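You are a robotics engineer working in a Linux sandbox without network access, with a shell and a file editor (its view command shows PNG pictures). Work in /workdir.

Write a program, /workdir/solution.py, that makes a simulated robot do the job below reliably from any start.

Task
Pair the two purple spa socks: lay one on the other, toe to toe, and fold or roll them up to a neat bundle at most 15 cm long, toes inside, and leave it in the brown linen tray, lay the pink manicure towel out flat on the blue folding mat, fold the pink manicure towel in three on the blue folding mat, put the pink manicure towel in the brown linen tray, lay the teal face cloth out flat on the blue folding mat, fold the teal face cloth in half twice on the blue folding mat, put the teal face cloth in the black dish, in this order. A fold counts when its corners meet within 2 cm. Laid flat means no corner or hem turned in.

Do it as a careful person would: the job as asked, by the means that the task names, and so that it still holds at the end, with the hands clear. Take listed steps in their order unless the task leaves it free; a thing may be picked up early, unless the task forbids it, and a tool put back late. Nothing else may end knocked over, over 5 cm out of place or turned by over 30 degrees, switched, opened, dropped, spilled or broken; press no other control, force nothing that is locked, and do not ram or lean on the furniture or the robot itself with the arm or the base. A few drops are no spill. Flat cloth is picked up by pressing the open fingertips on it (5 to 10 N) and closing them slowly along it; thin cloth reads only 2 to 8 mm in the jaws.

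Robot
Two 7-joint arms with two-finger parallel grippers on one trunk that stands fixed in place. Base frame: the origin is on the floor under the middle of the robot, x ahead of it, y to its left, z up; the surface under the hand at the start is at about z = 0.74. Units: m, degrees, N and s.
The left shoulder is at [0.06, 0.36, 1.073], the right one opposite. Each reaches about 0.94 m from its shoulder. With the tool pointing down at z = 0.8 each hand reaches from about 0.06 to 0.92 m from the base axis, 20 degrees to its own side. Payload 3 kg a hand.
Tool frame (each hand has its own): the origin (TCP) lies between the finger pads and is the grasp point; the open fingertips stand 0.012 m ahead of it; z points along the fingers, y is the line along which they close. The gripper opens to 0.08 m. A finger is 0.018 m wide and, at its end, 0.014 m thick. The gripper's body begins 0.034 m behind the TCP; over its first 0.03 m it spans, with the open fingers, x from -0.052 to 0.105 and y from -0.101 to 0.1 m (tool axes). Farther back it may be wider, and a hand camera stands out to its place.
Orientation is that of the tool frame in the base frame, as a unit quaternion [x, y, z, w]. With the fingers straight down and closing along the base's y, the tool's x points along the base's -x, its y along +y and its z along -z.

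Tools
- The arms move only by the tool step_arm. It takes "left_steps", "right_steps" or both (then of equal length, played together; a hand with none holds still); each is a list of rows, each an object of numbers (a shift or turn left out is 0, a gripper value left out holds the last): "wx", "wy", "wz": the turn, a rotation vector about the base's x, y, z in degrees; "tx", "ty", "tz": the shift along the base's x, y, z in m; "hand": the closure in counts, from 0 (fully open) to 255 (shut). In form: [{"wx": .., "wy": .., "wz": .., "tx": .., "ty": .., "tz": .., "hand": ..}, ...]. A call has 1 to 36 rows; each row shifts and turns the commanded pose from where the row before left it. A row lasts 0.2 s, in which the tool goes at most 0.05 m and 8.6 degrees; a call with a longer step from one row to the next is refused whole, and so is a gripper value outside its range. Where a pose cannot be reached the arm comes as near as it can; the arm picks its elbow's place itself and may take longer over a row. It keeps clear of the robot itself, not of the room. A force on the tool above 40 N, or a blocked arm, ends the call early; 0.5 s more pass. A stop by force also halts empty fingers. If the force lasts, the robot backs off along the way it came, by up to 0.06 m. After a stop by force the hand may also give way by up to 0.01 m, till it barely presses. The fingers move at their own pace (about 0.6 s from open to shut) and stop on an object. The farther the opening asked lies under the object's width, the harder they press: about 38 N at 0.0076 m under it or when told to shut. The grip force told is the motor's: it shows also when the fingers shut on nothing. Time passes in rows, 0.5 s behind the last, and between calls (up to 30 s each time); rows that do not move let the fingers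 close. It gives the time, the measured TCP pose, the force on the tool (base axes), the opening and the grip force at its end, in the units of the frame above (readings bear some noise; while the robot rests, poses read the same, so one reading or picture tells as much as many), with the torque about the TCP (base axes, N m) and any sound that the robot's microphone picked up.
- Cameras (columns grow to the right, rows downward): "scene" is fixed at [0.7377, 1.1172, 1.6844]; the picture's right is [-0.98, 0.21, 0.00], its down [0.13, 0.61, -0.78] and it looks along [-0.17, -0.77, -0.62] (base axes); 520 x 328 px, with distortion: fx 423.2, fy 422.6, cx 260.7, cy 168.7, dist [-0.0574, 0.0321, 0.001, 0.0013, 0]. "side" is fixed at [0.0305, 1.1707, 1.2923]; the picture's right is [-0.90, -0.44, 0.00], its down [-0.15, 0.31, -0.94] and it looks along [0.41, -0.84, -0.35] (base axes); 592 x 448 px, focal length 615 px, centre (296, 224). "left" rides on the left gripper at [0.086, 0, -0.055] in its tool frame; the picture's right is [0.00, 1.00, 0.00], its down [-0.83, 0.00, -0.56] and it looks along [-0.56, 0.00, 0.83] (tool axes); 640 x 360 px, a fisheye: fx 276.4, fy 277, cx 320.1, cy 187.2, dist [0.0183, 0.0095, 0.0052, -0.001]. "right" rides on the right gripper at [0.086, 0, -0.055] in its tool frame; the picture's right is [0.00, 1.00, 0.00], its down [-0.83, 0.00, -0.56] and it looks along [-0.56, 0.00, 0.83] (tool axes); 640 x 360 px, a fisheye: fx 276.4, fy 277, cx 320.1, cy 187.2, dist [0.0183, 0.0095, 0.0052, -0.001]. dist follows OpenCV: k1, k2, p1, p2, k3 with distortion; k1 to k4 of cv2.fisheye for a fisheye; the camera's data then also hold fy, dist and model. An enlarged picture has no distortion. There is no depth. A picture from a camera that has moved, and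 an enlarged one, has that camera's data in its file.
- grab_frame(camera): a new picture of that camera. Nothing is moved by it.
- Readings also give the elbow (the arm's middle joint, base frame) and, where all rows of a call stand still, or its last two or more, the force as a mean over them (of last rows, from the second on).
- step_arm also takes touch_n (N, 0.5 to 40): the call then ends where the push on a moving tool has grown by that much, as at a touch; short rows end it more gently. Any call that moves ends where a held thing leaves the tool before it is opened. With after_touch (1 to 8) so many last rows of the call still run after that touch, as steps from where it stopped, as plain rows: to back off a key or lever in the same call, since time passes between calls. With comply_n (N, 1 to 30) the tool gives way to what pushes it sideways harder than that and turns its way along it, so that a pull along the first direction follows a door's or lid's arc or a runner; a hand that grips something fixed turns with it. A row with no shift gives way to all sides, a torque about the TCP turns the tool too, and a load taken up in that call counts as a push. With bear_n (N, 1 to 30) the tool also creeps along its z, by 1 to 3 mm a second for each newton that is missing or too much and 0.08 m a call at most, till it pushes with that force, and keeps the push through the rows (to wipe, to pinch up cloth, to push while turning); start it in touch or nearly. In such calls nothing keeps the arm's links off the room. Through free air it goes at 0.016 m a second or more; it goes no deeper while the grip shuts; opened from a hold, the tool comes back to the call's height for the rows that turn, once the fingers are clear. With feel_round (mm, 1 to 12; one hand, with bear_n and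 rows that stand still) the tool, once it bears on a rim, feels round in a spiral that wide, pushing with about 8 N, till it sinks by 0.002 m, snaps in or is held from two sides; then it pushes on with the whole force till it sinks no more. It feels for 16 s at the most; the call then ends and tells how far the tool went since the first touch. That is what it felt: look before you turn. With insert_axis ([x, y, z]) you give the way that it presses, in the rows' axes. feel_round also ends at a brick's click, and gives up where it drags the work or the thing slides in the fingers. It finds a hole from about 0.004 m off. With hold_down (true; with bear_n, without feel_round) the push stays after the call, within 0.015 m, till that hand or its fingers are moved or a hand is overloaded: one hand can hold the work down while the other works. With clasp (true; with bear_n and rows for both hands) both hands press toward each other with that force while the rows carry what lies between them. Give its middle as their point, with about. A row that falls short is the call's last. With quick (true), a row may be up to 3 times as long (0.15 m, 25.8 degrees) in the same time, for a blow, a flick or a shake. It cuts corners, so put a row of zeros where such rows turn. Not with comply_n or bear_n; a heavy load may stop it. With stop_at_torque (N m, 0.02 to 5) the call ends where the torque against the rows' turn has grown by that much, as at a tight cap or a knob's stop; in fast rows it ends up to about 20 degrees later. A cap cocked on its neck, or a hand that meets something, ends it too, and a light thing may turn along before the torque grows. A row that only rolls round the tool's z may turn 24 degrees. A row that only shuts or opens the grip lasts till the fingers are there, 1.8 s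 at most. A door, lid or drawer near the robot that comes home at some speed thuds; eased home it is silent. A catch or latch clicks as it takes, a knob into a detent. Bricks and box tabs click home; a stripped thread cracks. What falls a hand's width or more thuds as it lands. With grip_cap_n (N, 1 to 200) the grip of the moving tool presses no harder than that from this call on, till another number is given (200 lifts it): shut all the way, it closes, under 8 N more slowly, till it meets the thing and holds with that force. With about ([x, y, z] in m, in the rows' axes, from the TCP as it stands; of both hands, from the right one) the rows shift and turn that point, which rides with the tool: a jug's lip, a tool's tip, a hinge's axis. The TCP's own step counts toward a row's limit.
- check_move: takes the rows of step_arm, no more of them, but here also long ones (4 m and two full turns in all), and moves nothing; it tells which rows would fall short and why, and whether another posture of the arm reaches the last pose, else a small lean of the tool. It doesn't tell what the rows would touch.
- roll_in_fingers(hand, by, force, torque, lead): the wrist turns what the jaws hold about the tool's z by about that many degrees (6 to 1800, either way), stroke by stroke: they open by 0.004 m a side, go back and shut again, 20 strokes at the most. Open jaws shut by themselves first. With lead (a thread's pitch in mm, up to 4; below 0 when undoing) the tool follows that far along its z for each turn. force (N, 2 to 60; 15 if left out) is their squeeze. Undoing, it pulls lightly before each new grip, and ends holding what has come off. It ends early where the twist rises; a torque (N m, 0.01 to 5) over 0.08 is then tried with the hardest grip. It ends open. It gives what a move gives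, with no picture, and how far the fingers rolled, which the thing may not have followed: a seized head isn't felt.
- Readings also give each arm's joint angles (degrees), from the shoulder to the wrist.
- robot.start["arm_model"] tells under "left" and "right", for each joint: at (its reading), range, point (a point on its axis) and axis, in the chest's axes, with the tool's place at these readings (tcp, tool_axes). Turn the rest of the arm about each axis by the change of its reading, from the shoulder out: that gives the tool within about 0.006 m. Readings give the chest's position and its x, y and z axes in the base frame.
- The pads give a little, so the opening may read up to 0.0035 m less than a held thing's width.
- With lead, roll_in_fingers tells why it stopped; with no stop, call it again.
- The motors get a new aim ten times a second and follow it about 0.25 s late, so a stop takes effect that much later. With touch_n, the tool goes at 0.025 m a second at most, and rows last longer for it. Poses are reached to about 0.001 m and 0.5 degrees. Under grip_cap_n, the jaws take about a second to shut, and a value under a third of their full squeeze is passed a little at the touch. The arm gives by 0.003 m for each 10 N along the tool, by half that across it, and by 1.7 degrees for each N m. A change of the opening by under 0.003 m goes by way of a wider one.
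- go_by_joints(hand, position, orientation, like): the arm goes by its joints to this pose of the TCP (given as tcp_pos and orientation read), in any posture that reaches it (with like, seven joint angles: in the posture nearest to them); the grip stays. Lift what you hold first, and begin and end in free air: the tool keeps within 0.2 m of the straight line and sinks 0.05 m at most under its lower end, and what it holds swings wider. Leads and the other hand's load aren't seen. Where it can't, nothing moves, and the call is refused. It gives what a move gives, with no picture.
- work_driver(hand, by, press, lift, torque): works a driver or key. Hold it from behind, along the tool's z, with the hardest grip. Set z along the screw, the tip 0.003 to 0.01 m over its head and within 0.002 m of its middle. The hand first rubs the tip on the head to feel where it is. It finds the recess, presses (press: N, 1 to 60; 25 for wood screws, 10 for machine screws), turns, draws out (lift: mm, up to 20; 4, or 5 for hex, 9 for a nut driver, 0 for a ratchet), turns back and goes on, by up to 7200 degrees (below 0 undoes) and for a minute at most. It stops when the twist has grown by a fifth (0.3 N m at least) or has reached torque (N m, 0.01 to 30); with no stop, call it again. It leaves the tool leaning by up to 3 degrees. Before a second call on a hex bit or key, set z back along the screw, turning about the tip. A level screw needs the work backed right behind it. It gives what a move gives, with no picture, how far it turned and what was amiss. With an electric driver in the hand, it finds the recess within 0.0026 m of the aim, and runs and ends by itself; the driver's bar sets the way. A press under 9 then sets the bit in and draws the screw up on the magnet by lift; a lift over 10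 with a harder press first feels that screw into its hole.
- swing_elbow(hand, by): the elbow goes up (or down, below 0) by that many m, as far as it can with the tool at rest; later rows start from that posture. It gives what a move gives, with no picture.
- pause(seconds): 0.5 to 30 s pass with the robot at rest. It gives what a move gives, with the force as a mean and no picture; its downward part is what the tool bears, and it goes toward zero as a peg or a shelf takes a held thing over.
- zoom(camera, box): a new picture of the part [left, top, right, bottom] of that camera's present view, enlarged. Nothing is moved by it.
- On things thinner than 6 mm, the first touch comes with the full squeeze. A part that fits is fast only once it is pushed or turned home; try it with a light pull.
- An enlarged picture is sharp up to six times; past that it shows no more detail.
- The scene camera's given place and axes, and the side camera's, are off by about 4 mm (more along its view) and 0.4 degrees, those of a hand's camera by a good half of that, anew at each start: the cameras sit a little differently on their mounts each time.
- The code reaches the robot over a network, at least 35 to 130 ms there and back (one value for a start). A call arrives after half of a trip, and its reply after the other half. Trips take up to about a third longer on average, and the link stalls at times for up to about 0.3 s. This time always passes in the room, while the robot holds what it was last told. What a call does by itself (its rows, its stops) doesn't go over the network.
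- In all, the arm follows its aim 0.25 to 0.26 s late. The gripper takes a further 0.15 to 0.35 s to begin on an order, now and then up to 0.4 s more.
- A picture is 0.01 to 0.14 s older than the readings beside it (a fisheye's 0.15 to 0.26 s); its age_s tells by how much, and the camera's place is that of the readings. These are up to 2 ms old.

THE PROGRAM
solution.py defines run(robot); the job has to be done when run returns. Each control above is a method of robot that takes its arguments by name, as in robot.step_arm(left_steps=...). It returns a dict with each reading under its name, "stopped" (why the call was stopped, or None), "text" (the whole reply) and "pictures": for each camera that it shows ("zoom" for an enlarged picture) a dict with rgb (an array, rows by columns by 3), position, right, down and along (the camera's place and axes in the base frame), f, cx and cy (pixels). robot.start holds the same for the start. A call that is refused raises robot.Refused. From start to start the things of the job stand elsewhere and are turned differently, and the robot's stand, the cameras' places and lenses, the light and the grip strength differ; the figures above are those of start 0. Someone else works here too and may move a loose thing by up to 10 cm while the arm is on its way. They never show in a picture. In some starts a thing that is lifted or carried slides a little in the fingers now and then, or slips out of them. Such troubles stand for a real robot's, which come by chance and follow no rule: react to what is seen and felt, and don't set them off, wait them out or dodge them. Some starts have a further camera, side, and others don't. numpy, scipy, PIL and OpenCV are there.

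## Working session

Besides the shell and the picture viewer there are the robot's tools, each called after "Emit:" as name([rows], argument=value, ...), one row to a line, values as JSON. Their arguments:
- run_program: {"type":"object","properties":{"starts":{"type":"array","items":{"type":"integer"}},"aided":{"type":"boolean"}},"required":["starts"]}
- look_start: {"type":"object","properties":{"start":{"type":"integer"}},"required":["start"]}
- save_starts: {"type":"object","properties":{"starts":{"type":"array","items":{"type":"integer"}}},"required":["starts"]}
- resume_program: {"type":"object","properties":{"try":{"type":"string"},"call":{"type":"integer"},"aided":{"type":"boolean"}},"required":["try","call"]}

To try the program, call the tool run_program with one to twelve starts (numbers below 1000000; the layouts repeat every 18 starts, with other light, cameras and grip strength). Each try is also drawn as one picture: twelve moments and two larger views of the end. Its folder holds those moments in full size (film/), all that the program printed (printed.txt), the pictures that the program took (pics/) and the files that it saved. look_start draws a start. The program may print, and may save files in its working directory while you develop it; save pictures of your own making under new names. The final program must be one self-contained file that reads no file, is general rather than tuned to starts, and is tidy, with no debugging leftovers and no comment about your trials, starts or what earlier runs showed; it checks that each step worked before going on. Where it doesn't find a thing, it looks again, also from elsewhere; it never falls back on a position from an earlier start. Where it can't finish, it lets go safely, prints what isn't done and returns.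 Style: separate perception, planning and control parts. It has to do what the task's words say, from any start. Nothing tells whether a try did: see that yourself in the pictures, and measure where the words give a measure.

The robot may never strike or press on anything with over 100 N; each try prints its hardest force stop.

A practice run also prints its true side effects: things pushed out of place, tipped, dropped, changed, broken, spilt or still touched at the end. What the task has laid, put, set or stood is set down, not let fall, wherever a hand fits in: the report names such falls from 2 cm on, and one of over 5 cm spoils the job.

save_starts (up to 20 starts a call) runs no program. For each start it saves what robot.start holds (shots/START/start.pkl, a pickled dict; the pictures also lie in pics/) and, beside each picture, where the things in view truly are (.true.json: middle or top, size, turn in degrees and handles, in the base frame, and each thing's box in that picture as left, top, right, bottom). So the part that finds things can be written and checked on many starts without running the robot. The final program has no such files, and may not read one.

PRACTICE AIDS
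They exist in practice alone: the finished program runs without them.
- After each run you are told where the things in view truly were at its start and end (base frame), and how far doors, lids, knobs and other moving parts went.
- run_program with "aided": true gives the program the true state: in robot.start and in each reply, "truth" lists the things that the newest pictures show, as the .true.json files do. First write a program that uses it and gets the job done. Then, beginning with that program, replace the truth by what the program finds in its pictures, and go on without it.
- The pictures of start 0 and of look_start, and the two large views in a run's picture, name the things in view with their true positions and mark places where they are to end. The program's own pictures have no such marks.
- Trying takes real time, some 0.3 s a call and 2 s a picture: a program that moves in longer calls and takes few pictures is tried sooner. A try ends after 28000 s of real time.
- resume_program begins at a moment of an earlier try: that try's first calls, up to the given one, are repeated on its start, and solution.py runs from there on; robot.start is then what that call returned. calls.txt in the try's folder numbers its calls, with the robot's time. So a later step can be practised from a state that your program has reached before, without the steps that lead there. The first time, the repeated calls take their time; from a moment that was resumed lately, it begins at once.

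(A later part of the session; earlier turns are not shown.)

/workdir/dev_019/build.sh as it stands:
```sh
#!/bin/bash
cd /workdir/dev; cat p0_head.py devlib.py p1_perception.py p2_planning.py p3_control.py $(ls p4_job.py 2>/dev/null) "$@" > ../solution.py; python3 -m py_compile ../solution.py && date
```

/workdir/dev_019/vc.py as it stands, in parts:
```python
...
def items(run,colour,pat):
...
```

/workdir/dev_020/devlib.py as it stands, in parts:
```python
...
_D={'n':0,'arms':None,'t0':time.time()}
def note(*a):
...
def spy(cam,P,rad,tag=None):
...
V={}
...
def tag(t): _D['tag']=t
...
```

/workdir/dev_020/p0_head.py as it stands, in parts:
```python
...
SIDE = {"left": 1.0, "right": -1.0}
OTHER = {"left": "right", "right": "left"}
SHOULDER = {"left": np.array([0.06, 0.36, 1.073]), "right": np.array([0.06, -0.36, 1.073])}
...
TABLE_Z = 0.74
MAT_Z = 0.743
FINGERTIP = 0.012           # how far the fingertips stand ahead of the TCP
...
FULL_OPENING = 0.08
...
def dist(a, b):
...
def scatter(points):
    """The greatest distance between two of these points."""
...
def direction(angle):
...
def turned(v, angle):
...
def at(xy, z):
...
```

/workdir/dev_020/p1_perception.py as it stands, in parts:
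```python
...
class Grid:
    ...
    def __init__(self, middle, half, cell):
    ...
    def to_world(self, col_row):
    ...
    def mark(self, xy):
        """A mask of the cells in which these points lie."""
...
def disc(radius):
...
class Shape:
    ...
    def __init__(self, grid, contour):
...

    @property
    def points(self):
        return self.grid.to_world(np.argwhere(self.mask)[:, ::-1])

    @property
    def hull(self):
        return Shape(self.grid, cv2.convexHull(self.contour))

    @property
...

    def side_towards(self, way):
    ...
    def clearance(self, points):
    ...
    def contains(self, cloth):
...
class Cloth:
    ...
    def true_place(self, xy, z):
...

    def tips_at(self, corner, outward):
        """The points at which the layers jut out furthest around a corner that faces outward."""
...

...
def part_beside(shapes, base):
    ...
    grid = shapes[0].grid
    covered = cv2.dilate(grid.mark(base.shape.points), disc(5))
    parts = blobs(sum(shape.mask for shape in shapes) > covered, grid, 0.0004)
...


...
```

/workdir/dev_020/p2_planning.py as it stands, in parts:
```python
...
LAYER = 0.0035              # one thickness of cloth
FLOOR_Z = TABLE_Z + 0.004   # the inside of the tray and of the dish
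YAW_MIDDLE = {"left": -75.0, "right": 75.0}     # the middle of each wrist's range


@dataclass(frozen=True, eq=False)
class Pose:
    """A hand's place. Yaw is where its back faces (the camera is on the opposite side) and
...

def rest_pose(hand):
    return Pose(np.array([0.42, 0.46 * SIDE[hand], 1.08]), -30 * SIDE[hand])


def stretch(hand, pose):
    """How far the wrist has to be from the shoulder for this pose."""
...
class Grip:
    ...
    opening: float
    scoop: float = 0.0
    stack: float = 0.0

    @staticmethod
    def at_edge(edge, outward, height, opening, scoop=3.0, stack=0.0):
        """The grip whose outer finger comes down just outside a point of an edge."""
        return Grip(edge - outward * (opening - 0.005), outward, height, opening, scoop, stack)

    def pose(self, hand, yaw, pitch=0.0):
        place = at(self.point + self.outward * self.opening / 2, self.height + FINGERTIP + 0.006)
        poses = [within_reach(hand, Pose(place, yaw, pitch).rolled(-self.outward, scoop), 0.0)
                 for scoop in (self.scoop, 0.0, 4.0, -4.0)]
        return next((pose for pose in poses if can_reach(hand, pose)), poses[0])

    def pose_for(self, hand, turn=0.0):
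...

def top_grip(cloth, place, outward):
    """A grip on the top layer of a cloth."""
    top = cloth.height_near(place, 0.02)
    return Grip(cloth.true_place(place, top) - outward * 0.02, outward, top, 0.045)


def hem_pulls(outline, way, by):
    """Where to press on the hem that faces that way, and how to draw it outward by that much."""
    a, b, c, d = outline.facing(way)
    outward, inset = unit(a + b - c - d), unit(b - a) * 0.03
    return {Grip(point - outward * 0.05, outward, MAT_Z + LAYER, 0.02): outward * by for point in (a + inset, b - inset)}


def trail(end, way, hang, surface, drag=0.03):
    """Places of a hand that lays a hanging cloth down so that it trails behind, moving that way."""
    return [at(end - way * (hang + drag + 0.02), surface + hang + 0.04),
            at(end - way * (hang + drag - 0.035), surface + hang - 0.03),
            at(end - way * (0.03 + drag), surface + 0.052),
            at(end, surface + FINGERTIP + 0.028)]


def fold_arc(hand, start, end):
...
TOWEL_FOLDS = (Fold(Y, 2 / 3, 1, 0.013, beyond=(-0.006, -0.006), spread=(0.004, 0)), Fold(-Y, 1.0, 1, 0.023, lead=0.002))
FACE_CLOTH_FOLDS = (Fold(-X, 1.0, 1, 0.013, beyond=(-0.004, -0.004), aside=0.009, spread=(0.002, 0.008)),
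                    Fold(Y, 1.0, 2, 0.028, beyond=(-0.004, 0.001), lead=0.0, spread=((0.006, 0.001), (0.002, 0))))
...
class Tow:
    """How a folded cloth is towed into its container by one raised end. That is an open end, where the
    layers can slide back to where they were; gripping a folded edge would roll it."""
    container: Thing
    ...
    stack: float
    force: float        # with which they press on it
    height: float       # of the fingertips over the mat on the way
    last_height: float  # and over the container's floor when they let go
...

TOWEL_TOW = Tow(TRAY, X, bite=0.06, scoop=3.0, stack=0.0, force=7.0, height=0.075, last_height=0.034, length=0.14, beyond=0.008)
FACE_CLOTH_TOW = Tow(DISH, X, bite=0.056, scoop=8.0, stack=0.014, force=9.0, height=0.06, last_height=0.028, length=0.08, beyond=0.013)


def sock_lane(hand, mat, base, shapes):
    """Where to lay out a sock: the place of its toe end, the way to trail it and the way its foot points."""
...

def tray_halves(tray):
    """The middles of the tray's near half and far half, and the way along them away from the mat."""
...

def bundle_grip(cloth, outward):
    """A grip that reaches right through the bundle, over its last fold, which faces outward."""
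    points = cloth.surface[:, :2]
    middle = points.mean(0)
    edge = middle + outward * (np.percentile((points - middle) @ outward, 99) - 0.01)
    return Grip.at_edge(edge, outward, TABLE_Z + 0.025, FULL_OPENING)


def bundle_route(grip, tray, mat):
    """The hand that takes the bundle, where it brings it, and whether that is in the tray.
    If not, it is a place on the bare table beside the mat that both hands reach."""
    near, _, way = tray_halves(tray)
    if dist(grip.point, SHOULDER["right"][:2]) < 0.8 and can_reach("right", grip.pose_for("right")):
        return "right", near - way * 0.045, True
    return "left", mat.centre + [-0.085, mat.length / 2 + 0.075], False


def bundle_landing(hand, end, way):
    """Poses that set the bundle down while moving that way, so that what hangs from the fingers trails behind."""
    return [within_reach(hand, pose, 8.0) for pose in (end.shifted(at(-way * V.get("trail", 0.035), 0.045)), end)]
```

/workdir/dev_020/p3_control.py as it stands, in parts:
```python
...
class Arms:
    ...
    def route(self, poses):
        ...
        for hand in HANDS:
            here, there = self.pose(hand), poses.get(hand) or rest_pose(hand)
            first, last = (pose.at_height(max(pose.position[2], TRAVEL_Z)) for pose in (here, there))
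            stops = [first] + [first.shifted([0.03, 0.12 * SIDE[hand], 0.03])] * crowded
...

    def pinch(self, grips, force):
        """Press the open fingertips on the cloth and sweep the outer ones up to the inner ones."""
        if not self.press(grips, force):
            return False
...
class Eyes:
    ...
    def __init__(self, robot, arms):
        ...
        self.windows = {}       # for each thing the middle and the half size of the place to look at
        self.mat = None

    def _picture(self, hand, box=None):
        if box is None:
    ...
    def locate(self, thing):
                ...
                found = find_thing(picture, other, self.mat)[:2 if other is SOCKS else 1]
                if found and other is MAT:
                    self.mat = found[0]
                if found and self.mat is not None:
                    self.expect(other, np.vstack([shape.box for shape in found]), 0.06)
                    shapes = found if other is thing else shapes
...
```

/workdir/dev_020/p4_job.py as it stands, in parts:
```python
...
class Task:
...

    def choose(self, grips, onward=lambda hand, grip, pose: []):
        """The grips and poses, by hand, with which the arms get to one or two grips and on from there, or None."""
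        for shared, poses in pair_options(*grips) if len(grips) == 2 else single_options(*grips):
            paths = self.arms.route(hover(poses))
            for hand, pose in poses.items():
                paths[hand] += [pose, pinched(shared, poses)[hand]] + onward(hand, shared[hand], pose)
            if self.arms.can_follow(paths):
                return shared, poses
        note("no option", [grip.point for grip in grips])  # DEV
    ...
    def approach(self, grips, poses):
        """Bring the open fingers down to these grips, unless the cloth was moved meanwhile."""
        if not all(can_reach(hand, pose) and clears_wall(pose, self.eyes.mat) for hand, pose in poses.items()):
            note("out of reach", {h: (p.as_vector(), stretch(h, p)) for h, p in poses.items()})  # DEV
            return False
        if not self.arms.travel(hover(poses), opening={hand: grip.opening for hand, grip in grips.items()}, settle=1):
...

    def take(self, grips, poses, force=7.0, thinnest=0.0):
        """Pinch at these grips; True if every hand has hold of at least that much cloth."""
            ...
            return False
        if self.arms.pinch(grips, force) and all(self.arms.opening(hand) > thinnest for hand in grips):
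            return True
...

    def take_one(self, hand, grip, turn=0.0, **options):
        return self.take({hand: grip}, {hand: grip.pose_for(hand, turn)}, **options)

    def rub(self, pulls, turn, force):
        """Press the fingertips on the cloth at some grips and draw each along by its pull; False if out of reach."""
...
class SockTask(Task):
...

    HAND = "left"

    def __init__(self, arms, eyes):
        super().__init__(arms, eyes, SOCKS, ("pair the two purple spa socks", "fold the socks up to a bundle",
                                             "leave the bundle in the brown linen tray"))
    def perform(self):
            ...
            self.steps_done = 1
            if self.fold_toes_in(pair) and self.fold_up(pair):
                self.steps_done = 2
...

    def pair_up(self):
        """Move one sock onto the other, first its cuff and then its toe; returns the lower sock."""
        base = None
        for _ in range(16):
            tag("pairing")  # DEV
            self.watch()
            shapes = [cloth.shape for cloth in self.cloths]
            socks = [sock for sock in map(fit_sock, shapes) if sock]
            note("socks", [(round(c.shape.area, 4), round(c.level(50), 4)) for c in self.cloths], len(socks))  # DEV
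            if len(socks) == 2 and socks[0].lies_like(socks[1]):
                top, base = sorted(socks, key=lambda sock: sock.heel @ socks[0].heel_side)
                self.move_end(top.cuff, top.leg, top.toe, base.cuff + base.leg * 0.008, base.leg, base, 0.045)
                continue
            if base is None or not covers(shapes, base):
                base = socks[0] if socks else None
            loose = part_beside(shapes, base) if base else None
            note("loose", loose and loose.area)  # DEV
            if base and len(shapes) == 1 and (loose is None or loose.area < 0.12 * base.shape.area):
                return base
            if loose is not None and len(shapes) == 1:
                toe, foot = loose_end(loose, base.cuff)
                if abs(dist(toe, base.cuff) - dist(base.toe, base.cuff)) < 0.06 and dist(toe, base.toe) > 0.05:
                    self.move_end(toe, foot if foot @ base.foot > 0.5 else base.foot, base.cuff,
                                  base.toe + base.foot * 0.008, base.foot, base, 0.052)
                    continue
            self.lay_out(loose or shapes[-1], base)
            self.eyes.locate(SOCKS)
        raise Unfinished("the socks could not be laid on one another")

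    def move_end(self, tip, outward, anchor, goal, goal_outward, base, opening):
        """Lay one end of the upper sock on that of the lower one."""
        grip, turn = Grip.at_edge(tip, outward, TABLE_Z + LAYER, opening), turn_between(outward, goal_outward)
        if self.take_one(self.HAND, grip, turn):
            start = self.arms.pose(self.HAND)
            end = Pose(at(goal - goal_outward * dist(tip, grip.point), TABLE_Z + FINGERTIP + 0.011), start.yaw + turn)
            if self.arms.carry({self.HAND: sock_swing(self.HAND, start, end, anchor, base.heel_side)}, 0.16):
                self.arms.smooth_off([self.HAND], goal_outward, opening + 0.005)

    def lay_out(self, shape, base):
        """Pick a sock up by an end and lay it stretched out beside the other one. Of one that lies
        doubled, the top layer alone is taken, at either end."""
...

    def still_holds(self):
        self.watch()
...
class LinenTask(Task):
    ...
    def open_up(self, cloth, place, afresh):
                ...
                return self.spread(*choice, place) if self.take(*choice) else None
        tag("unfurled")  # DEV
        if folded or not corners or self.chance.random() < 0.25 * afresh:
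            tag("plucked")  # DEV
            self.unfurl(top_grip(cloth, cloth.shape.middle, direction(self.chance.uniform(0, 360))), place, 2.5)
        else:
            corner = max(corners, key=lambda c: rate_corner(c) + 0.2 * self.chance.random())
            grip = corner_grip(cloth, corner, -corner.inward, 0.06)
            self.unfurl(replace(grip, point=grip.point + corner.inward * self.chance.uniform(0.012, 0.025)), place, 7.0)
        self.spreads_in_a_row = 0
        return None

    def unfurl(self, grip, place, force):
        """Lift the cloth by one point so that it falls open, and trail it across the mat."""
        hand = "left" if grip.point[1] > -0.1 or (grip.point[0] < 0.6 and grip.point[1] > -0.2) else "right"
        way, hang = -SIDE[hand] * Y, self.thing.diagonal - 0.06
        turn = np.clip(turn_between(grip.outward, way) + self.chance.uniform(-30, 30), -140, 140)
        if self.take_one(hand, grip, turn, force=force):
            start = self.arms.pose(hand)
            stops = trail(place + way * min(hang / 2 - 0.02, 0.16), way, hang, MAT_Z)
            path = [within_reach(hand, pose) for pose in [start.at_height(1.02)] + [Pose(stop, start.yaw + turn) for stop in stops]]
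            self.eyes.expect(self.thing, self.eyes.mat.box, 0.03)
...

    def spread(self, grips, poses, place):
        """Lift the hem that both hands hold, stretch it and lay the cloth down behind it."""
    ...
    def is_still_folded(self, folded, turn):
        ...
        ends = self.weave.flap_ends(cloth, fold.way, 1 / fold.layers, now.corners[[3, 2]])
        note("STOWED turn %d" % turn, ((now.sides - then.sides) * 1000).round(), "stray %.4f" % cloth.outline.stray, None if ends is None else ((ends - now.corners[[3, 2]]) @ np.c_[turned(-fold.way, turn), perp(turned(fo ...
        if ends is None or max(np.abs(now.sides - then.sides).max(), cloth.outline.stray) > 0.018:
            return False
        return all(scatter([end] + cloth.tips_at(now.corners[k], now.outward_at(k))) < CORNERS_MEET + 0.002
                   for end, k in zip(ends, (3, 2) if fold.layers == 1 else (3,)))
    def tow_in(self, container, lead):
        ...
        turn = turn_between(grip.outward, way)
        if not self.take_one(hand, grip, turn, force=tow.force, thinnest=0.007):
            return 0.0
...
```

```bash
cd /workdir/dev && cat > /tmp/ed1.py <<'EOF'
import re
def sub(path, old, new, count=1):
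    s=open(path).read()
    assert s.count(old)>=1, (path, old[:60])
    assert count!=1 or s.count(old)==1, (path, 'multiple', old[:60])
    open(path,'w').write(s.replace(old,new))
def between(path, a, b, new):
    s=open(path).read(); i=s.index(a); j=s.index(b,i) if b else len(s)
    open(path,'w').write(s[:i]+new+s[j:])
EOF
cat > /tmp/e21.py <<'EOF'
exec(open('/tmp/ed1.py').read())
P1,P2,P3,P4='p1_perception.py','p2_planning.py','p3_control.py','p4_job.py'
# ---- perception
sub(P1,'''    @property
    def hull(self):''','''    @property
    def core(self):
        """The points that lie well inside the outline."""
        depth = cv2.distanceTransform(self.mask, cv2.DIST_L2, 3)
        return self.grid.to_world(np.argwhere(depth > 0.6 * depth.max())[:, ::-1])

    @property
    def hull(self):''')
sub(P1,'covered = cv2.dilate(grid.mark(base.shape.points), disc(5))','covered = cv2.dilate(grid.mark(base.shape.points), disc(12))')
between(P1,'    def tips_at(self','    @property\n    def surface','''    def spread_at(self, corner, outward, top_corner):
        """How far the layers lie apart at a corner that faces outward. Which layer juts out does not show,
        so each tip is taken to lie at the height that brings it nearest to the corner of the top layer."""
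        near = self.shape.outline[np.argsort(np.linalg.norm(self.shape.outline - corner, axis=1))[:90]]
        heights, tips = np.linspace(self.z, max(self.z, self.level(30) - 0.004), 10), [top_corner]
        for angle in (-25, 0, 25):
            tip = near[np.argmax(near @ turned(outward, angle))]
            tips.append(min((self.true_place(tip, z) for z in heights), key=lambda place: dist(place, top_corner)))
        return scatter(tips)

''')
# ---- planning
between(P2,'def rest_pose(hand):','def stretch(','''def rest_pose(hand, busy=None):
    """Where a hand waits, well aside of the pose at which the other one is busy."""
    aside = 0.46 if busy is None else max(0.46, SIDE[hand] * busy.position[1] + 0.3)
    return Pose(np.array([0.42, aside * SIDE[hand], 1.08]), -30 * SIDE[hand])


''')
sub(P2,'''    scoop: float = 0.0
    stack: float = 0.0

    @staticmethod
    def at_edge(edge, outward, height, opening, scoop=3.0, stack=0.0):
        """The grip whose outer finger comes down just outside a point of an edge."""
        return Grip(edge - outward * (opening - 0.005), outward, height, opening, scoop, stack)
''','''    scoop: float = 0.0
    stack: float = 0.0
    force: float = 7.0      # with which the fingertips press on the cloth

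    @staticmethod
    def at_edge(edge, outward, height, opening, scoop=3.0, stack=0.0):
        """The grip whose outer finger comes down just outside a point of an edge."""
        return Grip(edge - outward * (opening - 0.005), outward, height, opening, scoop, stack, 9.0 if stack else 7.0)

    def clears(self, container):
        """Whether the fingers keep off a container's rim, and the gripper's body too where it leans over."""
        line = self.point + np.outer(np.linspace(-0.007, self.opening + (0.08 if self.stack else 0.007), 20), self.outward)
        return np.abs(container.clearance(line) - RIM / 2).min() > 0.018
''')
sub(P2,'''FLOOR_Z = TABLE_Z + 0.004   # the inside of the tray and of the dish
''','''FLOOR_Z = TABLE_Z + 0.004   # the inside of the tray and of the dish
RIM = 0.008                 # the thickness of their walls
''')
between(P2,'def top_grip(','def hem_pulls(','''def top_grip(cloth, place, outward):
    """A grip on the top layer of a cloth."""
    top = cloth.height_near(place, 0.02)
    return Grip(cloth.true_place(place, top) - outward * 0.02, outward, top, 0.045, force=2.5)


def top_grips(cloth, shape, chance):
    """Grips on the top layer of a cloth, here and there inside a shape."""
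    return [top_grip(cloth, place, direction(chance.uniform(0, 360))) for place in chance.choice(shape.core, 12)]


def unfurling_grips(cloth, corners, chance):
    """Grips by which to lift a cloth so that it falls open: near these corners, the best first, or on its top."""
    grips = []
    for corner in sorted(corners, key=lambda corner: -rate_corner(corner) - 0.2 * chance.random()):
        grip = corner_grip(cloth, corner, -corner.inward, 0.06)
        grips.append(replace(grip, point=grip.point + corner.inward * chance.uniform(0.012, 0.025)))
    return grips + top_grips(cloth, cloth.shape, chance)


''')
between(P2,'FACE_CLOTH_FOLDS = (','@dataclass(frozen=True, eq=False)\nclass Tow','''FACE_CLOTH_FOLDS = (Fold(-Y, 1.0, 1, 0.013, beyond=(-0.001, -0.001), aside=0.011, lead=0.003, spread=(0.002, 0.01)),
                    Fold(-X, 1.0, 2, 0.028, beyond=(-0.009, -0.002), lead=0.004, spread=((0.008, 0.001), (0.002, 0))))


''')
sub(P2,'''    """How a folded cloth is towed into its container by one raised end. That is an open end, where the
    layers can slide back to where they were; gripping a folded edge would roll it."""''','''    """How a folded cloth is towed into its container by one raised end. That end lies across the
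    last fold, which would roll if it were gripped."""''')
sub(P2,'''    force: float        # with which they press on it
''','')
sub(P2,'''TOWEL_TOW = Tow(TRAY, X, bite=0.06, scoop=3.0, stack=0.0, force=7.0, height''','''TOWEL_TOW = Tow(TRAY, X, bite=0.06, scoop=3.0, stack=0.0, height''')
sub(P2,'''Tow(DISH, X, bite=0.056, scoop=8.0, stack=0.014, force=9.0, height=0.06, last_height=0.028, length=0.08, beyond=0.013)''','''Tow(DISH, -Y, bite=0.066, scoop=8.0, stack=0.014, height=0.06, last_height=0.028, length=0.08, beyond=0.003)''')
between(P2,'def sock_lane(','def tray_halves(','''def sock_hand(place, mat):
    """The hand that works on socks at a place: the left one, except beyond the mat."""
    return "left" if place[1] > mat.centre[1] - mat.length / 2 else "right"


def lies_handy(sock, mat):
    """Whether a sock can be worked on where it lies: left of the mat's middle, with its toe towards the robot."""
    return sock.foot @ X < -0.5 and sock.heel[1] > mat.centre[1] + mat.length / 4


def sock_grips(cloth, shape, away_from, chance):
    """Grips by which to lift the sock that a shape shows, the best first: its toe, then the ends that lie far from
    a place. Of socks that lie in a heap, the top layer alone is taken."""
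    sock, is_heap = fit_sock(shape), shape is cloth.shape and shape.length < 0.25
    places = [away_from] * (not is_heap) + list(shape.middle + chance.normal(0, 0.04, (4, 2)))
    ends = ([(sock.toe, sock.foot)] if sock else []) + [loose_end(shape, place) for place in places]
    grips = [top_grip(cloth, tip - outward * 0.045, outward) if is_heap else
             Grip.at_edge(tip, outward, max(cloth.height_near(tip - outward * 0.03), TABLE_Z + LAYER), 0.055)
             for tip, outward in ends]
    return grips + top_grips(cloth, shape, chance)


def sock_lane(hand, mat, other):
    """Where to lay the held end of a sock, clear of the place of the other sock, and the way to trail it there.
    The right hand lays it on the mat for the left one."""
    if hand == "right":
        return mat.centre + Y * 0.15, Y
    lanes = [np.array([max(mat.centre[0] - 0.1, 0.355), mat.centre[1] + aside]) for aside in (0.36, 0.5)]
    return max(lanes, key=lambda lane: abs(lane[1] - other[1])), -X


''')
between(P2,'def bundle_grip(',None,'''def bundle_grip(cloth, outward):
    """A grip that reaches right through the bundle, over its last fold, which faces outward."""
    points = cloth.surface[:, :2]
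    middle = points.mean(0)
    edge = middle + outward * (np.percentile((points - middle) @ outward, 99) - V["inset"])
    return Grip.at_edge(edge, outward, TABLE_Z + 0.025, V["bite"], V["scoop"], V["stack"])


def bundle_route(grip, tray, mat):
    """The hand that takes the bundle, where it brings it, and whether that is in the tray.
    If not, it is a place on the bare table beside the mat that both hands reach."""
    near, _, way = tray_halves(tray)
    if dist(grip.point, SHOULDER["right"][:2]) < 0.8 and can_reach("right", grip.pose_for("right")):
        return "right", near - way * 0.02, True
    return "left", np.array([mat.centre[0] - 0.085, min(mat.centre[1] + mat.length / 2 + 0.05, grip.point[1] - 0.08)]), False


def bundle_landing(hand, end, way):
    """Poses that set the bundle down while moving that way, so that what hangs from the fingers trails behind."""
    return [within_reach(hand, pose, 8.0) for pose in (end.shifted(at(-way * V["trail"], 0.02 + V["trail"] * 0.8)), end)]

''')
# ---- control
sub(P3,'poses.get(hand) or rest_pose(hand)\n','poses.get(hand) or rest_pose(hand, poses.get(OTHER[hand]))\n')
sub(P3,'''    def pinch(self, grips, force):
        """Press the open fingertips on the cloth and sweep the outer ones up to the inner ones."""
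''','''    def pinch(self, grips):
        """Press the open fingertips on the cloth and sweep the outer ones up to the inner ones."""
        force = max(grip.force for grip in grips.values())
''')
sub(P3,'''        self.mat = None

    def _picture''','''        self.fixtures = {}      # the outlines of the mat, the tray and the dish

    @property
    def mat(self):
        return self.fixtures.get(MAT)

    @property
    def containers(self):
        return [shape for thing, shape in self.fixtures.items() if thing is not MAT]

    def _picture''')
sub(P3,'''                if found and other is MAT:
                    self.mat = found[0]
                if found and self.mat is not None:
                    self.expect''','''                if found and (other is MAT or self.mat is not None):
                    if other.rigid:
                        self.fixtures[other] = found[0]
                    self.expect''')
# ---- job
between(P4,'    def choose(self','            paths = self.arms.route(hover','''    def is_safe(self, grips, poses):
        """Whether the hands reach these grips and keep off the wall and the containers' rims there."""
        return all(can_reach(hand, pose) and clears_wall(pose, self.eyes.mat) and all(map(grips[hand].clears, self.eyes.containers))
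                   for hand, pose in poses.items())

    def choose(self, grips, onward=lambda hand, grip, pose: []):
        """The grips and poses, by hand, with which the arms get to one or two grips and on from there, or None."""
        for shared, poses in pair_options(*grips) if len(grips) == 2 else single_options(*grips):
''')
sub(P4,'            if self.arms.can_follow(paths):\n                return shared','            if self.is_safe(shared, poses) and self.arms.can_follow(paths):\n                return shared')
sub(P4,'''        if not all(can_reach(hand, pose) and clears_wall(pose, self.eyes.mat) for hand, pose in poses.items()):
            note("out of reach", {h: (p.as_vector(), stretch(h, p)) for h, p in poses.items()})  # DEV
''','''        if not self.is_safe(grips, poses):
            note("unsafe", {h: (p.as_vector(), stretch(h, p), list(map(grips[h].clears, self.eyes.containers))) for h, p in poses.items()})  # DEV
''')
sub(P4,'def take(self, grips, poses, force=7.0, thinnest=0.0):','def take(self, grips, poses, thinnest=0.0):')
sub(P4,'self.arms.pinch(grips, force) and','self.arms.pinch(grips) and')
between(P4,'    def take_one(','    def rub(','''    def take_one(self, hand, grip, turn, thinnest=0.0):
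        """Pinch with one hand, which is to turn by that much afterwards."""
        return self.take({hand: grip}, {hand: grip.pose_for(hand, turn)}, thinnest)

    def trail_out(self, options, hang):
        """Lift the cloth till it hangs that far, and lay it down trailing behind the hand. The first safe one of
        the options is used: a hand, its grip, by how much it turns, where it ends and the way it moves there."""
        for hand, grip, turn, end, way in options:
            if not self.is_safe({hand: grip}, {hand: grip.pose_for(hand, turn)}):
                note("skip", hand, grip.point)  # DEV
                continue
            note("trail out", hand, grip.point, grip.force, round(turn), end)  # DEV
            if self.take_one(hand, grip, turn):
                start = self.arms.pose(hand)
                path = [start.at_height(1.02)] + [Pose(stop, start.yaw + turn) for stop in trail(end, way, hang, MAT_Z)]
                path = [within_reach(hand, pose) for pose in path]
                self.eyes.expect(self.thing, self.eyes.mat.box, 0.03)
                if self.arms.carry({hand: path[:2]}, 0.24, settle=1) and self.arms.carry({hand: path[2:]}, 0.2):
                    self.arms.slip_off([hand], way)
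            return

''')
between(P4,'    HAND = "left"','    def __init__(self, arms, eyes):\n        super().__init__(arms, eyes, SOCKS','')
sub(P4,'self.fold_toes_in(pair) and self.fold_up(pair):','self.fold_toes_in(pair) and self.fold_up(pair.leg):')
between(P4,'    def pair_up(self):','    def still_holds(self):','''    def pair_up(self):
        """Move one sock onto the other, first its cuff and then its toe; returns the lower sock."""
        base, cuffs_meet = None, False
        for _ in range(24):
            tag("pairing")  # DEV
            self.watch()
            shapes = [cloth.shape for cloth in self.cloths]
            socks = [sock for sock in map(fit_sock, shapes) if sock and lies_handy(sock, self.eyes.mat)]
            note("socks", [(round(c.shape.area, 4), round(c.level(50), 4)) for c in self.cloths], len(socks))  # DEV
            if len(socks) == 2 and socks[0].lies_like(socks[1]):
                top, base = sorted(socks, key=lambda sock: sock.heel @ socks[0].heel_side)
                cuffs_meet = self.move_end(top.cuff, top.leg, top.toe, base.cuff, base.leg, base, 0.045)
                if cuffs_meet or self.chance.random() < 0.7:
                    continue
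            if base is None or not covers(shapes, base):
                base, cuffs_meet = socks[0] if socks else None, False
            loose = part_beside(shapes, base) if base else None
            note("loose", loose and loose.area)  # DEV
            if base and len(shapes) == 1:
                if loose is None or loose.area < 0.08 * base.shape.area:
                    return base
                toe, foot = loose_end(loose, base.cuff)
                if cuffs_meet and abs(dist(toe, base.cuff) - dist(base.toe, base.cuff)) < 0.06 and dist(toe, base.toe) > 0.05:
                    self.move_end(toe, foot if foot @ base.foot > 0.5 else base.foot, base.cuff, base.toe, base.foot, base, 0.052)
                    continue
            self.lay_out(loose or shapes[-1], base)
            cuffs_meet = False
        raise Unfinished("the socks could not be laid on one another")

    def move_end(self, tip, outward, anchor, goal, goal_outward, base, opening):
        """Lay one end of the upper sock on that of the lower one; True if it was carried there."""
        grip, turn = Grip.at_edge(tip, outward, TABLE_Z + LAYER, opening), turn_between(outward, goal_outward)
        if not self.take_one("left", grip, turn):
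            return False
        start = self.arms.pose("left")
        end = Pose(at(goal - goal_outward * (dist(tip, grip.point) - 0.008), TABLE_Z + FINGERTIP + 0.011), start.yaw + turn)
        if not self.arms.carry({"left": sock_swing("left", start, end, anchor, base.heel_side)}, 0.16):
            return False
        self.arms.smooth_off(["left"], goal_outward, opening + 0.005)
        return True

    def lay_out(self, shape, base):
        """Pick a sock up and lay it stretched out beside the other one, turned over if it bends the other way."""
        sock, other = fit_sock(shape), (base.shape if base else self.cloths[0].shape).middle
        cloth = min(self.cloths, key=lambda cloth: np.linalg.norm(cloth.shape.points - shape.core[0], axis=1).min())
        facing = -1 if sock and base and sock.bend != base.bend else 1

        def option(grip):
            hand = sock_hand(grip.point, self.eyes.mat)
            end, way = sock_lane(hand, self.eyes.mat, other)
            return hand, grip, turn_between(grip.outward, way * facing), end, way

        self.trail_out(map(option, sock_grips(cloth, shape, other, self.chance)), 0.3)
        self.eyes.expect(SOCKS, [self.eyes.mat.centre + [0.1, 0.25]])
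        self.eyes.locate(SOCKS)

    def fold_over(self, grip, target, way, top, thinnest):
        """Pinch one end of the pair and fold it over to a target, where that end points that way."""
        hand, turn = sock_hand(grip.point, self.eyes.mat), turn_between(grip.outward, -way)
        if self.take_one(hand, grip, turn, thinnest):
            start = self.arms.pose(hand)
            end = Pose(at(target, top + FINGERTIP + 0.004), start.yaw + turn)
            if self.arms.carry({hand: fold_arc(hand, start, end)}, 0.14):
                self.arms.sweep_off([hand], way)

    def fold_toes_in(self, pair):
        """Fold both feet over the heels onto the legs."""
        for _ in range(4):
            grip = Grip.at_edge(pair.toe, pair.foot, TABLE_Z + 2 * LAYER, 0.062, 6.0)
            self.fold_over(grip, pair.heel + pair.leg * (dist(grip.point, pair.heel) - 0.03), pair.leg, TABLE_Z + 0.01, 0.0)
            tag("half")  # DEV
            shape = self.watch().shape
            note("half", shape.length, shape.width)  # DEV
            if self.is_within(0.26, 0.14):
                return True
            pair = fit_sock(shape)
            if pair is None or len(self.cloths) > 1:
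                break
        return False

    def fold_up(self, leg):
        """Fold the heels that way over onto the cuffs, which covers the toes."""
        for thinnest in (0.0062, 0.0062, 0.0, 0.0):
            cloth = self.cloths[0]
            heel, cuff = ends_along(cloth, leg)
            grip, target = Grip.at_edge(heel, -leg, TABLE_Z + 0.015, 0.065, 6.0), cuff - leg * 0.035
            self.fold_over(grip, target, leg, max(cloth.height_near(target), TABLE_Z + 0.012) + 0.012, thinnest)
            tag("bundle")  # DEV
            self.watch()
            if self.is_within(0.19, 0.19):
                break
        return self.is_bundle()

    def is_within(self, length, width):
        """Whether the socks lie in one piece of that size at most."""
        return len(self.cloths) == 1 and self.cloths[0].shape.length <= length and self.cloths[0].shape.width <= width

    def is_bundle(self):
        cloth = self.cloths[0]; note("bundle", len(self.cloths), cloth.shape.length, cloth.shape.width, cloth.shape.diameter, cloth.level(50), cloth.level(95))  # DEV
        return self.is_within(LONGEST_BUNDLE, LONGEST_BUNDLE)

    def stow(self, spine):
        """Carry the bundle, whose last fold faces the way spine, into the tray. If that fold opens, make it again."""
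        for _ in range(7):
            tray = self.eyes.locate(TRAY)
            note("clearance", tray.clearance(self.cloths[0].surface[:, :2]).min())  # DEV
            if tray.contains(self.cloths[0]):
                return True
            spine = turned(spine, self.carry_bundle(tray, spine))
            _D["spine"] = spine; tag("moved")  # DEV
            self.watch()
            if not (self.is_bundle() or (self.is_within(0.24, 0.14) and self.fold_up(-spine))):
                break
        return False

    def carry_bundle(self, tray, spine):
        """Bring the bundle to the tray, or nearer to it if no hand reaches both; returns by how much it was turned."""
        arms, cloth, way = self.arms, self.cloths[0], tray.side_towards(-Y)[0]
        grip = bundle_grip(cloth, spine)
        hand, goal, to_tray = bundle_route(grip, tray, self.eyes.mat)
        turn = turn_between(spine, way)
        if not self.take_one(hand, grip, turn, 0.0075):
            return 0.0
        start = arms.pose(hand).at_height(TABLE_Z + (0.14 if to_tray else 0.11))
        place = goal + turned(start.xy - cloth.shape.centre, turn)
        above = Pose(at(place - way * V["trail"], start.position[2]), start.yaw + turn)
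        self.eyes.expect(SOCKS, [place, start.xy], 0.13)
        if arms.carry({hand: [within_reach(hand, start.towards(above, share)) for share in (0, 0.5, 1)]}, 0.16, settle=1):
            spy("scene", arms.position(hand) - [0, 0, 0.04], 0.13, "carried")  # DEV
            if to_tray:
                place = place + self.container_shift(hand, TRAY, tray)
            self.eyes.expect(SOCKS, [place], 0.13)
            if arms.carry({hand: bundle_landing(hand, above.moved_to(place, FLOOR_Z + FINGERTIP + V["low"]), way)}, 0.08):
                note("down", arms.push(hand), goal)  # DEV
                arms.slip_off([hand], way, V["slip"], FULL_OPENING, 0.004)
        return turn

''')
between(P4,'        tag("unfurled")  # DEV','    def spread(self','''        tag("unfurled")  # DEV
        by_its_top = folded or self.chance.random() < 0.25 * afresh
        if by_its_top: tag("plucked")  # DEV
        self.unfurl(unfurling_grips(cloth, [] if by_its_top else corners, self.chance), place)
        self.spreads_in_a_row = 0
        return None

    def unfurl(self, grips, place):
        """Lift the cloth by one of these grips so that it falls open, and trail it across the mat."""
        hang = self.thing.diagonal - 0.06

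        def option(grip):
            hand = "left" if grip.point[1] > (-0.2 if grip.point[0] < 0.6 else -0.1) else "right"
            way = -SIDE[hand] * Y
            turn = np.clip(turn_between(grip.outward, way) + self.chance.uniform(-30, 30), -140, 140)
            return hand, grip, turn, place + way * min(hang / 2 - 0.02, 0.16), way

        self.trail_out(map(option, grips), hang)

''')
sub(P4,'force=tow.force, thinnest=0.007','0.007')
sub(P4,'[round(1000 * scatter([end] + cloth.tips_at(now.corners[k], now.outward_at(k)))) for','[round(1000 * cloth.spread_at(now.corners[k], now.outward_at(k), end)) for')
sub(P4,'''all(scatter([end] + cloth.tips_at(now.corners[k], now.outward_at(k))) < CORNERS_MEET + 0.002''','''all(cloth.spread_at(now.corners[k], now.outward_at(k), end) < CORNERS_MEET''')
EOF
python3 /tmp/e21.py && ./build.sh r0.py && cat mock.py | head -80; cat mock2.py | head -60; grep -h "loose" ../runs/0{17,19,20}_*/log.txt | awk '{print $NF}' | sort -g | uniq | awk '{printf "%s ", substr($1,1,7)}'
```

```text
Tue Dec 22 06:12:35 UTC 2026
"""Dry run of solution.py with a kinematic stand-in; looks replay stored pictures."""
import sys,os,pickle,glob,numpy as np,shutil
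from scipy.spatial.transform import Rotation as R
class Fake:
    class Refused(Exception): pass
    def __init__(s,n):
        s.start=pickle.load(open('/workdir/shots/%d/start.pkl'%(n%18),'rb')); s.s={k:v for k,v in s.start.items() if k!='pictures'}; s.calls=0
    def step_arm(s,**k):
        s.calls+=1
        for h in ('left','right'):
            rows=k.get(h+'_steps') or []; assert len(rows)<=36
            for r in rows:
                t=np.array([r.get(a,0) for a in ('tx','ty','tz')]); w=np.array([r.get(a,0) for a in ('wx','wy','wz')])
                assert np.linalg.norm(t)<=0.0501 and np.linalg.norm(w)<=8.6,(t,w)
                s.s[h+'_tcp_pos']=list(s.s[h+'_tcp_pos']+t); s.s[h+'_orientation']=list((R.from_rotvec(w,degrees=True)*R.from_quat(s.s[h+'_orientation'])).as_quat())
                if 'hand' in r: s.s[h+'_opening']=max(0.009,0.08*(1-r['hand']/255))
            if rows: s.s[h+'_wrist_force']=[0,0,k.get('bear_n',0)]; s.s[h+'_grip_force']=30; n=len(rows)
        s.s['clock']+=n*0.2+0.5
        return dict(s.s,stopped=None,text='',pictures={})
    def check_move(s,**k):
        assert all(len(v)<=36 for v in k.values()),[len(v) for v in k.values()]
        return {'text':'every row is in reach'}
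    def swing_elbow(s,**k): return dict(s.s)
    def go_by_joints(s,**k): return dict(s.s)
    def grab_frame(s,camera): return {'pictures':{camera:s.start['pictures'][camera]}}
    def zoom(s,camera,box): return {'pictures':{'zoom':s.start['pictures'][camera]}}
n=int(sys.argv[1]); d='/tmp/mock_start%d'%n; shutil.rmtree(d,ignore_errors=True); os.makedirs(d); os.chdir(d)
sys.path.insert(0,'/workdir'); import solution as S
Q={}
for a in sys.argv[2:]:
    for f in sorted(glob.glob('/workdir/runs/%s/d*.pkl'%a)):
        c=f.rsplit('_',1)[1][:-4]
        if c in S.COLOURS: Q.setdefault(c,[]).append(f)
SV=pickle.load(open('/workdir/runs/009_start%d/d001_survey.pkl'%(n%18 if n%18<12 else 0),'rb'))
def locate(self,thing):
    self.mat=S.find_thing(SV[0],S.MAT,None)[0]
    return [x for p in (SV[1],SV[3],SV[2]) for x in S.find_thing(p,thing,self.mat)][0]
def watch(self,thing,stereo=True):
    self._look_at("left",self.mat.centre,np.array([0.2,0.2]),0.745); colour=thing.colour
    f=Q[colour].pop(0) if len(Q[colour])>1 else Q[colour][0]; S.note('  <',f[-24:])
    p,m,h,z=pickle.load(open(f,'rb')); S._D['T']=[np.zeros((4,3))]; return S.see_cloths(p,S.Grid(m,np.array(h),0.001),z,colour)
S.Eyes.locate=locate; S.Eyes.watch=watch; S.Eyes.shift_of=lambda *a:np.zeros(2); S.Arms.elbow_lean=lambda *a:0
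if os.environ.get("NOADJ"): S.LinenTask.adjust_flap=lambda *a:True
r=Fake(n); S.run(r); print(open('log.txt').read()); print('calls',r.calls)
"""Planar renderer: exercises Eyes for real on an orthophoto of a start."""
import sys,os,pickle,glob,numpy as np,shutil,cv2
from scipy.spatial.transform import Rotation as R
src=open('/workdir/dev/mock.py').read().split("n=int(sys.argv[1])")[0]; exec(src)
n=int(sys.argv[1]); d='/tmp/mock_start%d'%n; shutil.rmtree(d,ignore_errors=True); os.makedirs(d); os.chdir(d)
sys.path.insert(0,'/workdir'); import solution as S
SV=pickle.load(open('/workdir/runs/009_start%d/d001_survey.pkl'%n,'rb'))
G=S.Grid((0.63,0),np.array([0.5,0.9]),0.0015); O=np.full(G.shape+(3,),150,np.uint8); best=np.full(G.shape,9.)
for p in SV:
    rgb,seen=S.rectify(p,G,0.75); dd=np.linalg.norm(G.points(0.75)-p['position'],axis=2); m=seen&(dd<best); O[m]=rgb[m]; best[m]=dd[m]
class F2(Fake):
    def cam(s,h):
        r=R.from_quat(s.s[h+'_orientation']); a=r.apply(S.CAMERA_AXES_IN_TOOL)
        return dict(s.start['pictures'][h],position=np.array(s.s[h+'_tcp_pos'])+r.apply(S.CAMERA_IN_TOOL),right=a[0],down=a[1],along=a[2])
    def rays(s,c,u,v):
        x,y=(u-c['cx'])/c['f'],(v-c['cy'])/c.get('fy',c['f'])
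        if c.get('model')=='fisheye':
            t=np.hypot(x,y)+1e-9; th=t/(1+0.02*t*t); x,y,z=x/t*np.sin(th),y/t*np.sin(th),np.cos(th)
        else: z=1+0*x
        return x[...,None]*c['right']+y[...,None]*c['down']+z[...,None]*c['along']
    def render(s,c,H,W):
        v,u=np.indices((H,W)).astype(float); r=s.rays(c,u,v); k=(0.745-c['position'][2])/np.minimum(r[...,2],-1e-3)
        q=G.to_cell(c['position'][:2]+r[...,:2]*k[...,None]).astype(np.float32)
        return dict(c,rgb=cv2.remap(O,q[...,0],q[...,1],cv2.INTER_LINEAR,borderValue=(150,150,150)))
    def grab_frame(s,camera):
        return {'pictures':{camera:s.render(s.cam(camera),360,640) if camera in S.HANDS else s.start['pictures'][camera]}}
    def zoom(s,camera,box):
        assert box[2]>box[0] and box[3]>box[1],box
        if camera not in S.HANDS: return Fake.zoom(s,camera,box)
        c=s.cam(camera); u,v=np.meshgrid(np.linspace(box[0],box[2],5),np.linspace(box[1],box[3],5)); r=s.rays(c,u,v); x,y=r@c['right']/(r@c['along']),r@c['down']/(r@c['along'])
        f=640/max(np.ptp(x),np.ptp(y)); z=dict(position=c['position'],along=c['along'],right=c['right'],down=c['down'],f=f,cx=320-f*(x.max()+x.min())/2,cy=320-f*(y.max()+y.min())/2)
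        return {'pictures':{'zoom':s.render(z,640,640)}}
_st=Fake.step_arm
def st(s,**k):
    if s.s['clock']>float(sys.argv[2]): raise RuntimeError('mock end')
    return _st(s,**k)
F2.step_arm=st; S.Arms.elbow_lean=lambda *a:0; S._D['T']=[np.zeros((4,3))]
r=F2(n)
try:
    if len(sys.argv)>3:
        arms=S.Arms(r); eyes=S.Eyes(r,arms); eyes.find_mat()
        for t in (S.TRAY,S.DISH):
            sh=eyes.locate(t); print(t.name,sh.centre,sh.length,sh.width); print(S.Task(arms,eyes,S.SOCKS).container_shift('right',t,sh))
    else: S.run(r)
except RuntimeError: pass
print(open('log.txt').read()); print('calls',r.calls)
None 0.00054 0.00066 0.00096 0.00102 0.00138 0.00462 0.00637 0.00709 0.00857 0.00862 0.00886 0.00933 0.00937 0.00945 0.00953 0.00971 0.01000 0.01015 0.01015 0.01051 0.01053 0.01053 0.01053 0.01065 0.01070 0.01073 0.01077 0.01081 0.01083 0.01097 0.01097 0.01102 0.01103 0.01110 0.01122 0.01128 0.01135 0.01155 0.01156 0.01159 0.01161 0.01161 0.01161 0.01163 0.01183 0.01207 0.01246 0.01295 0.01329 0.01355 0.01358 0.01368 0.01369 0.01380 0.01384 0.01386 0.01394 0.01395 0.01404 0.01406 0.01423 0.01433 0.01442 0.01452 0.01477 0.01488 0.01493 0.01499 0.01503 0.01508 0.01510 0.01521 0.01536 0.01542 0.01543 0.01544 0.01558 0.01572 0.01574 0.01670 0.01693 0.01808 0.01810 0.01833 0.01897 0.01900 0.01905 0.01907 0.02059 0.02089 0.02398 0.02495 0.02496 0.02496 0.02499 
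```

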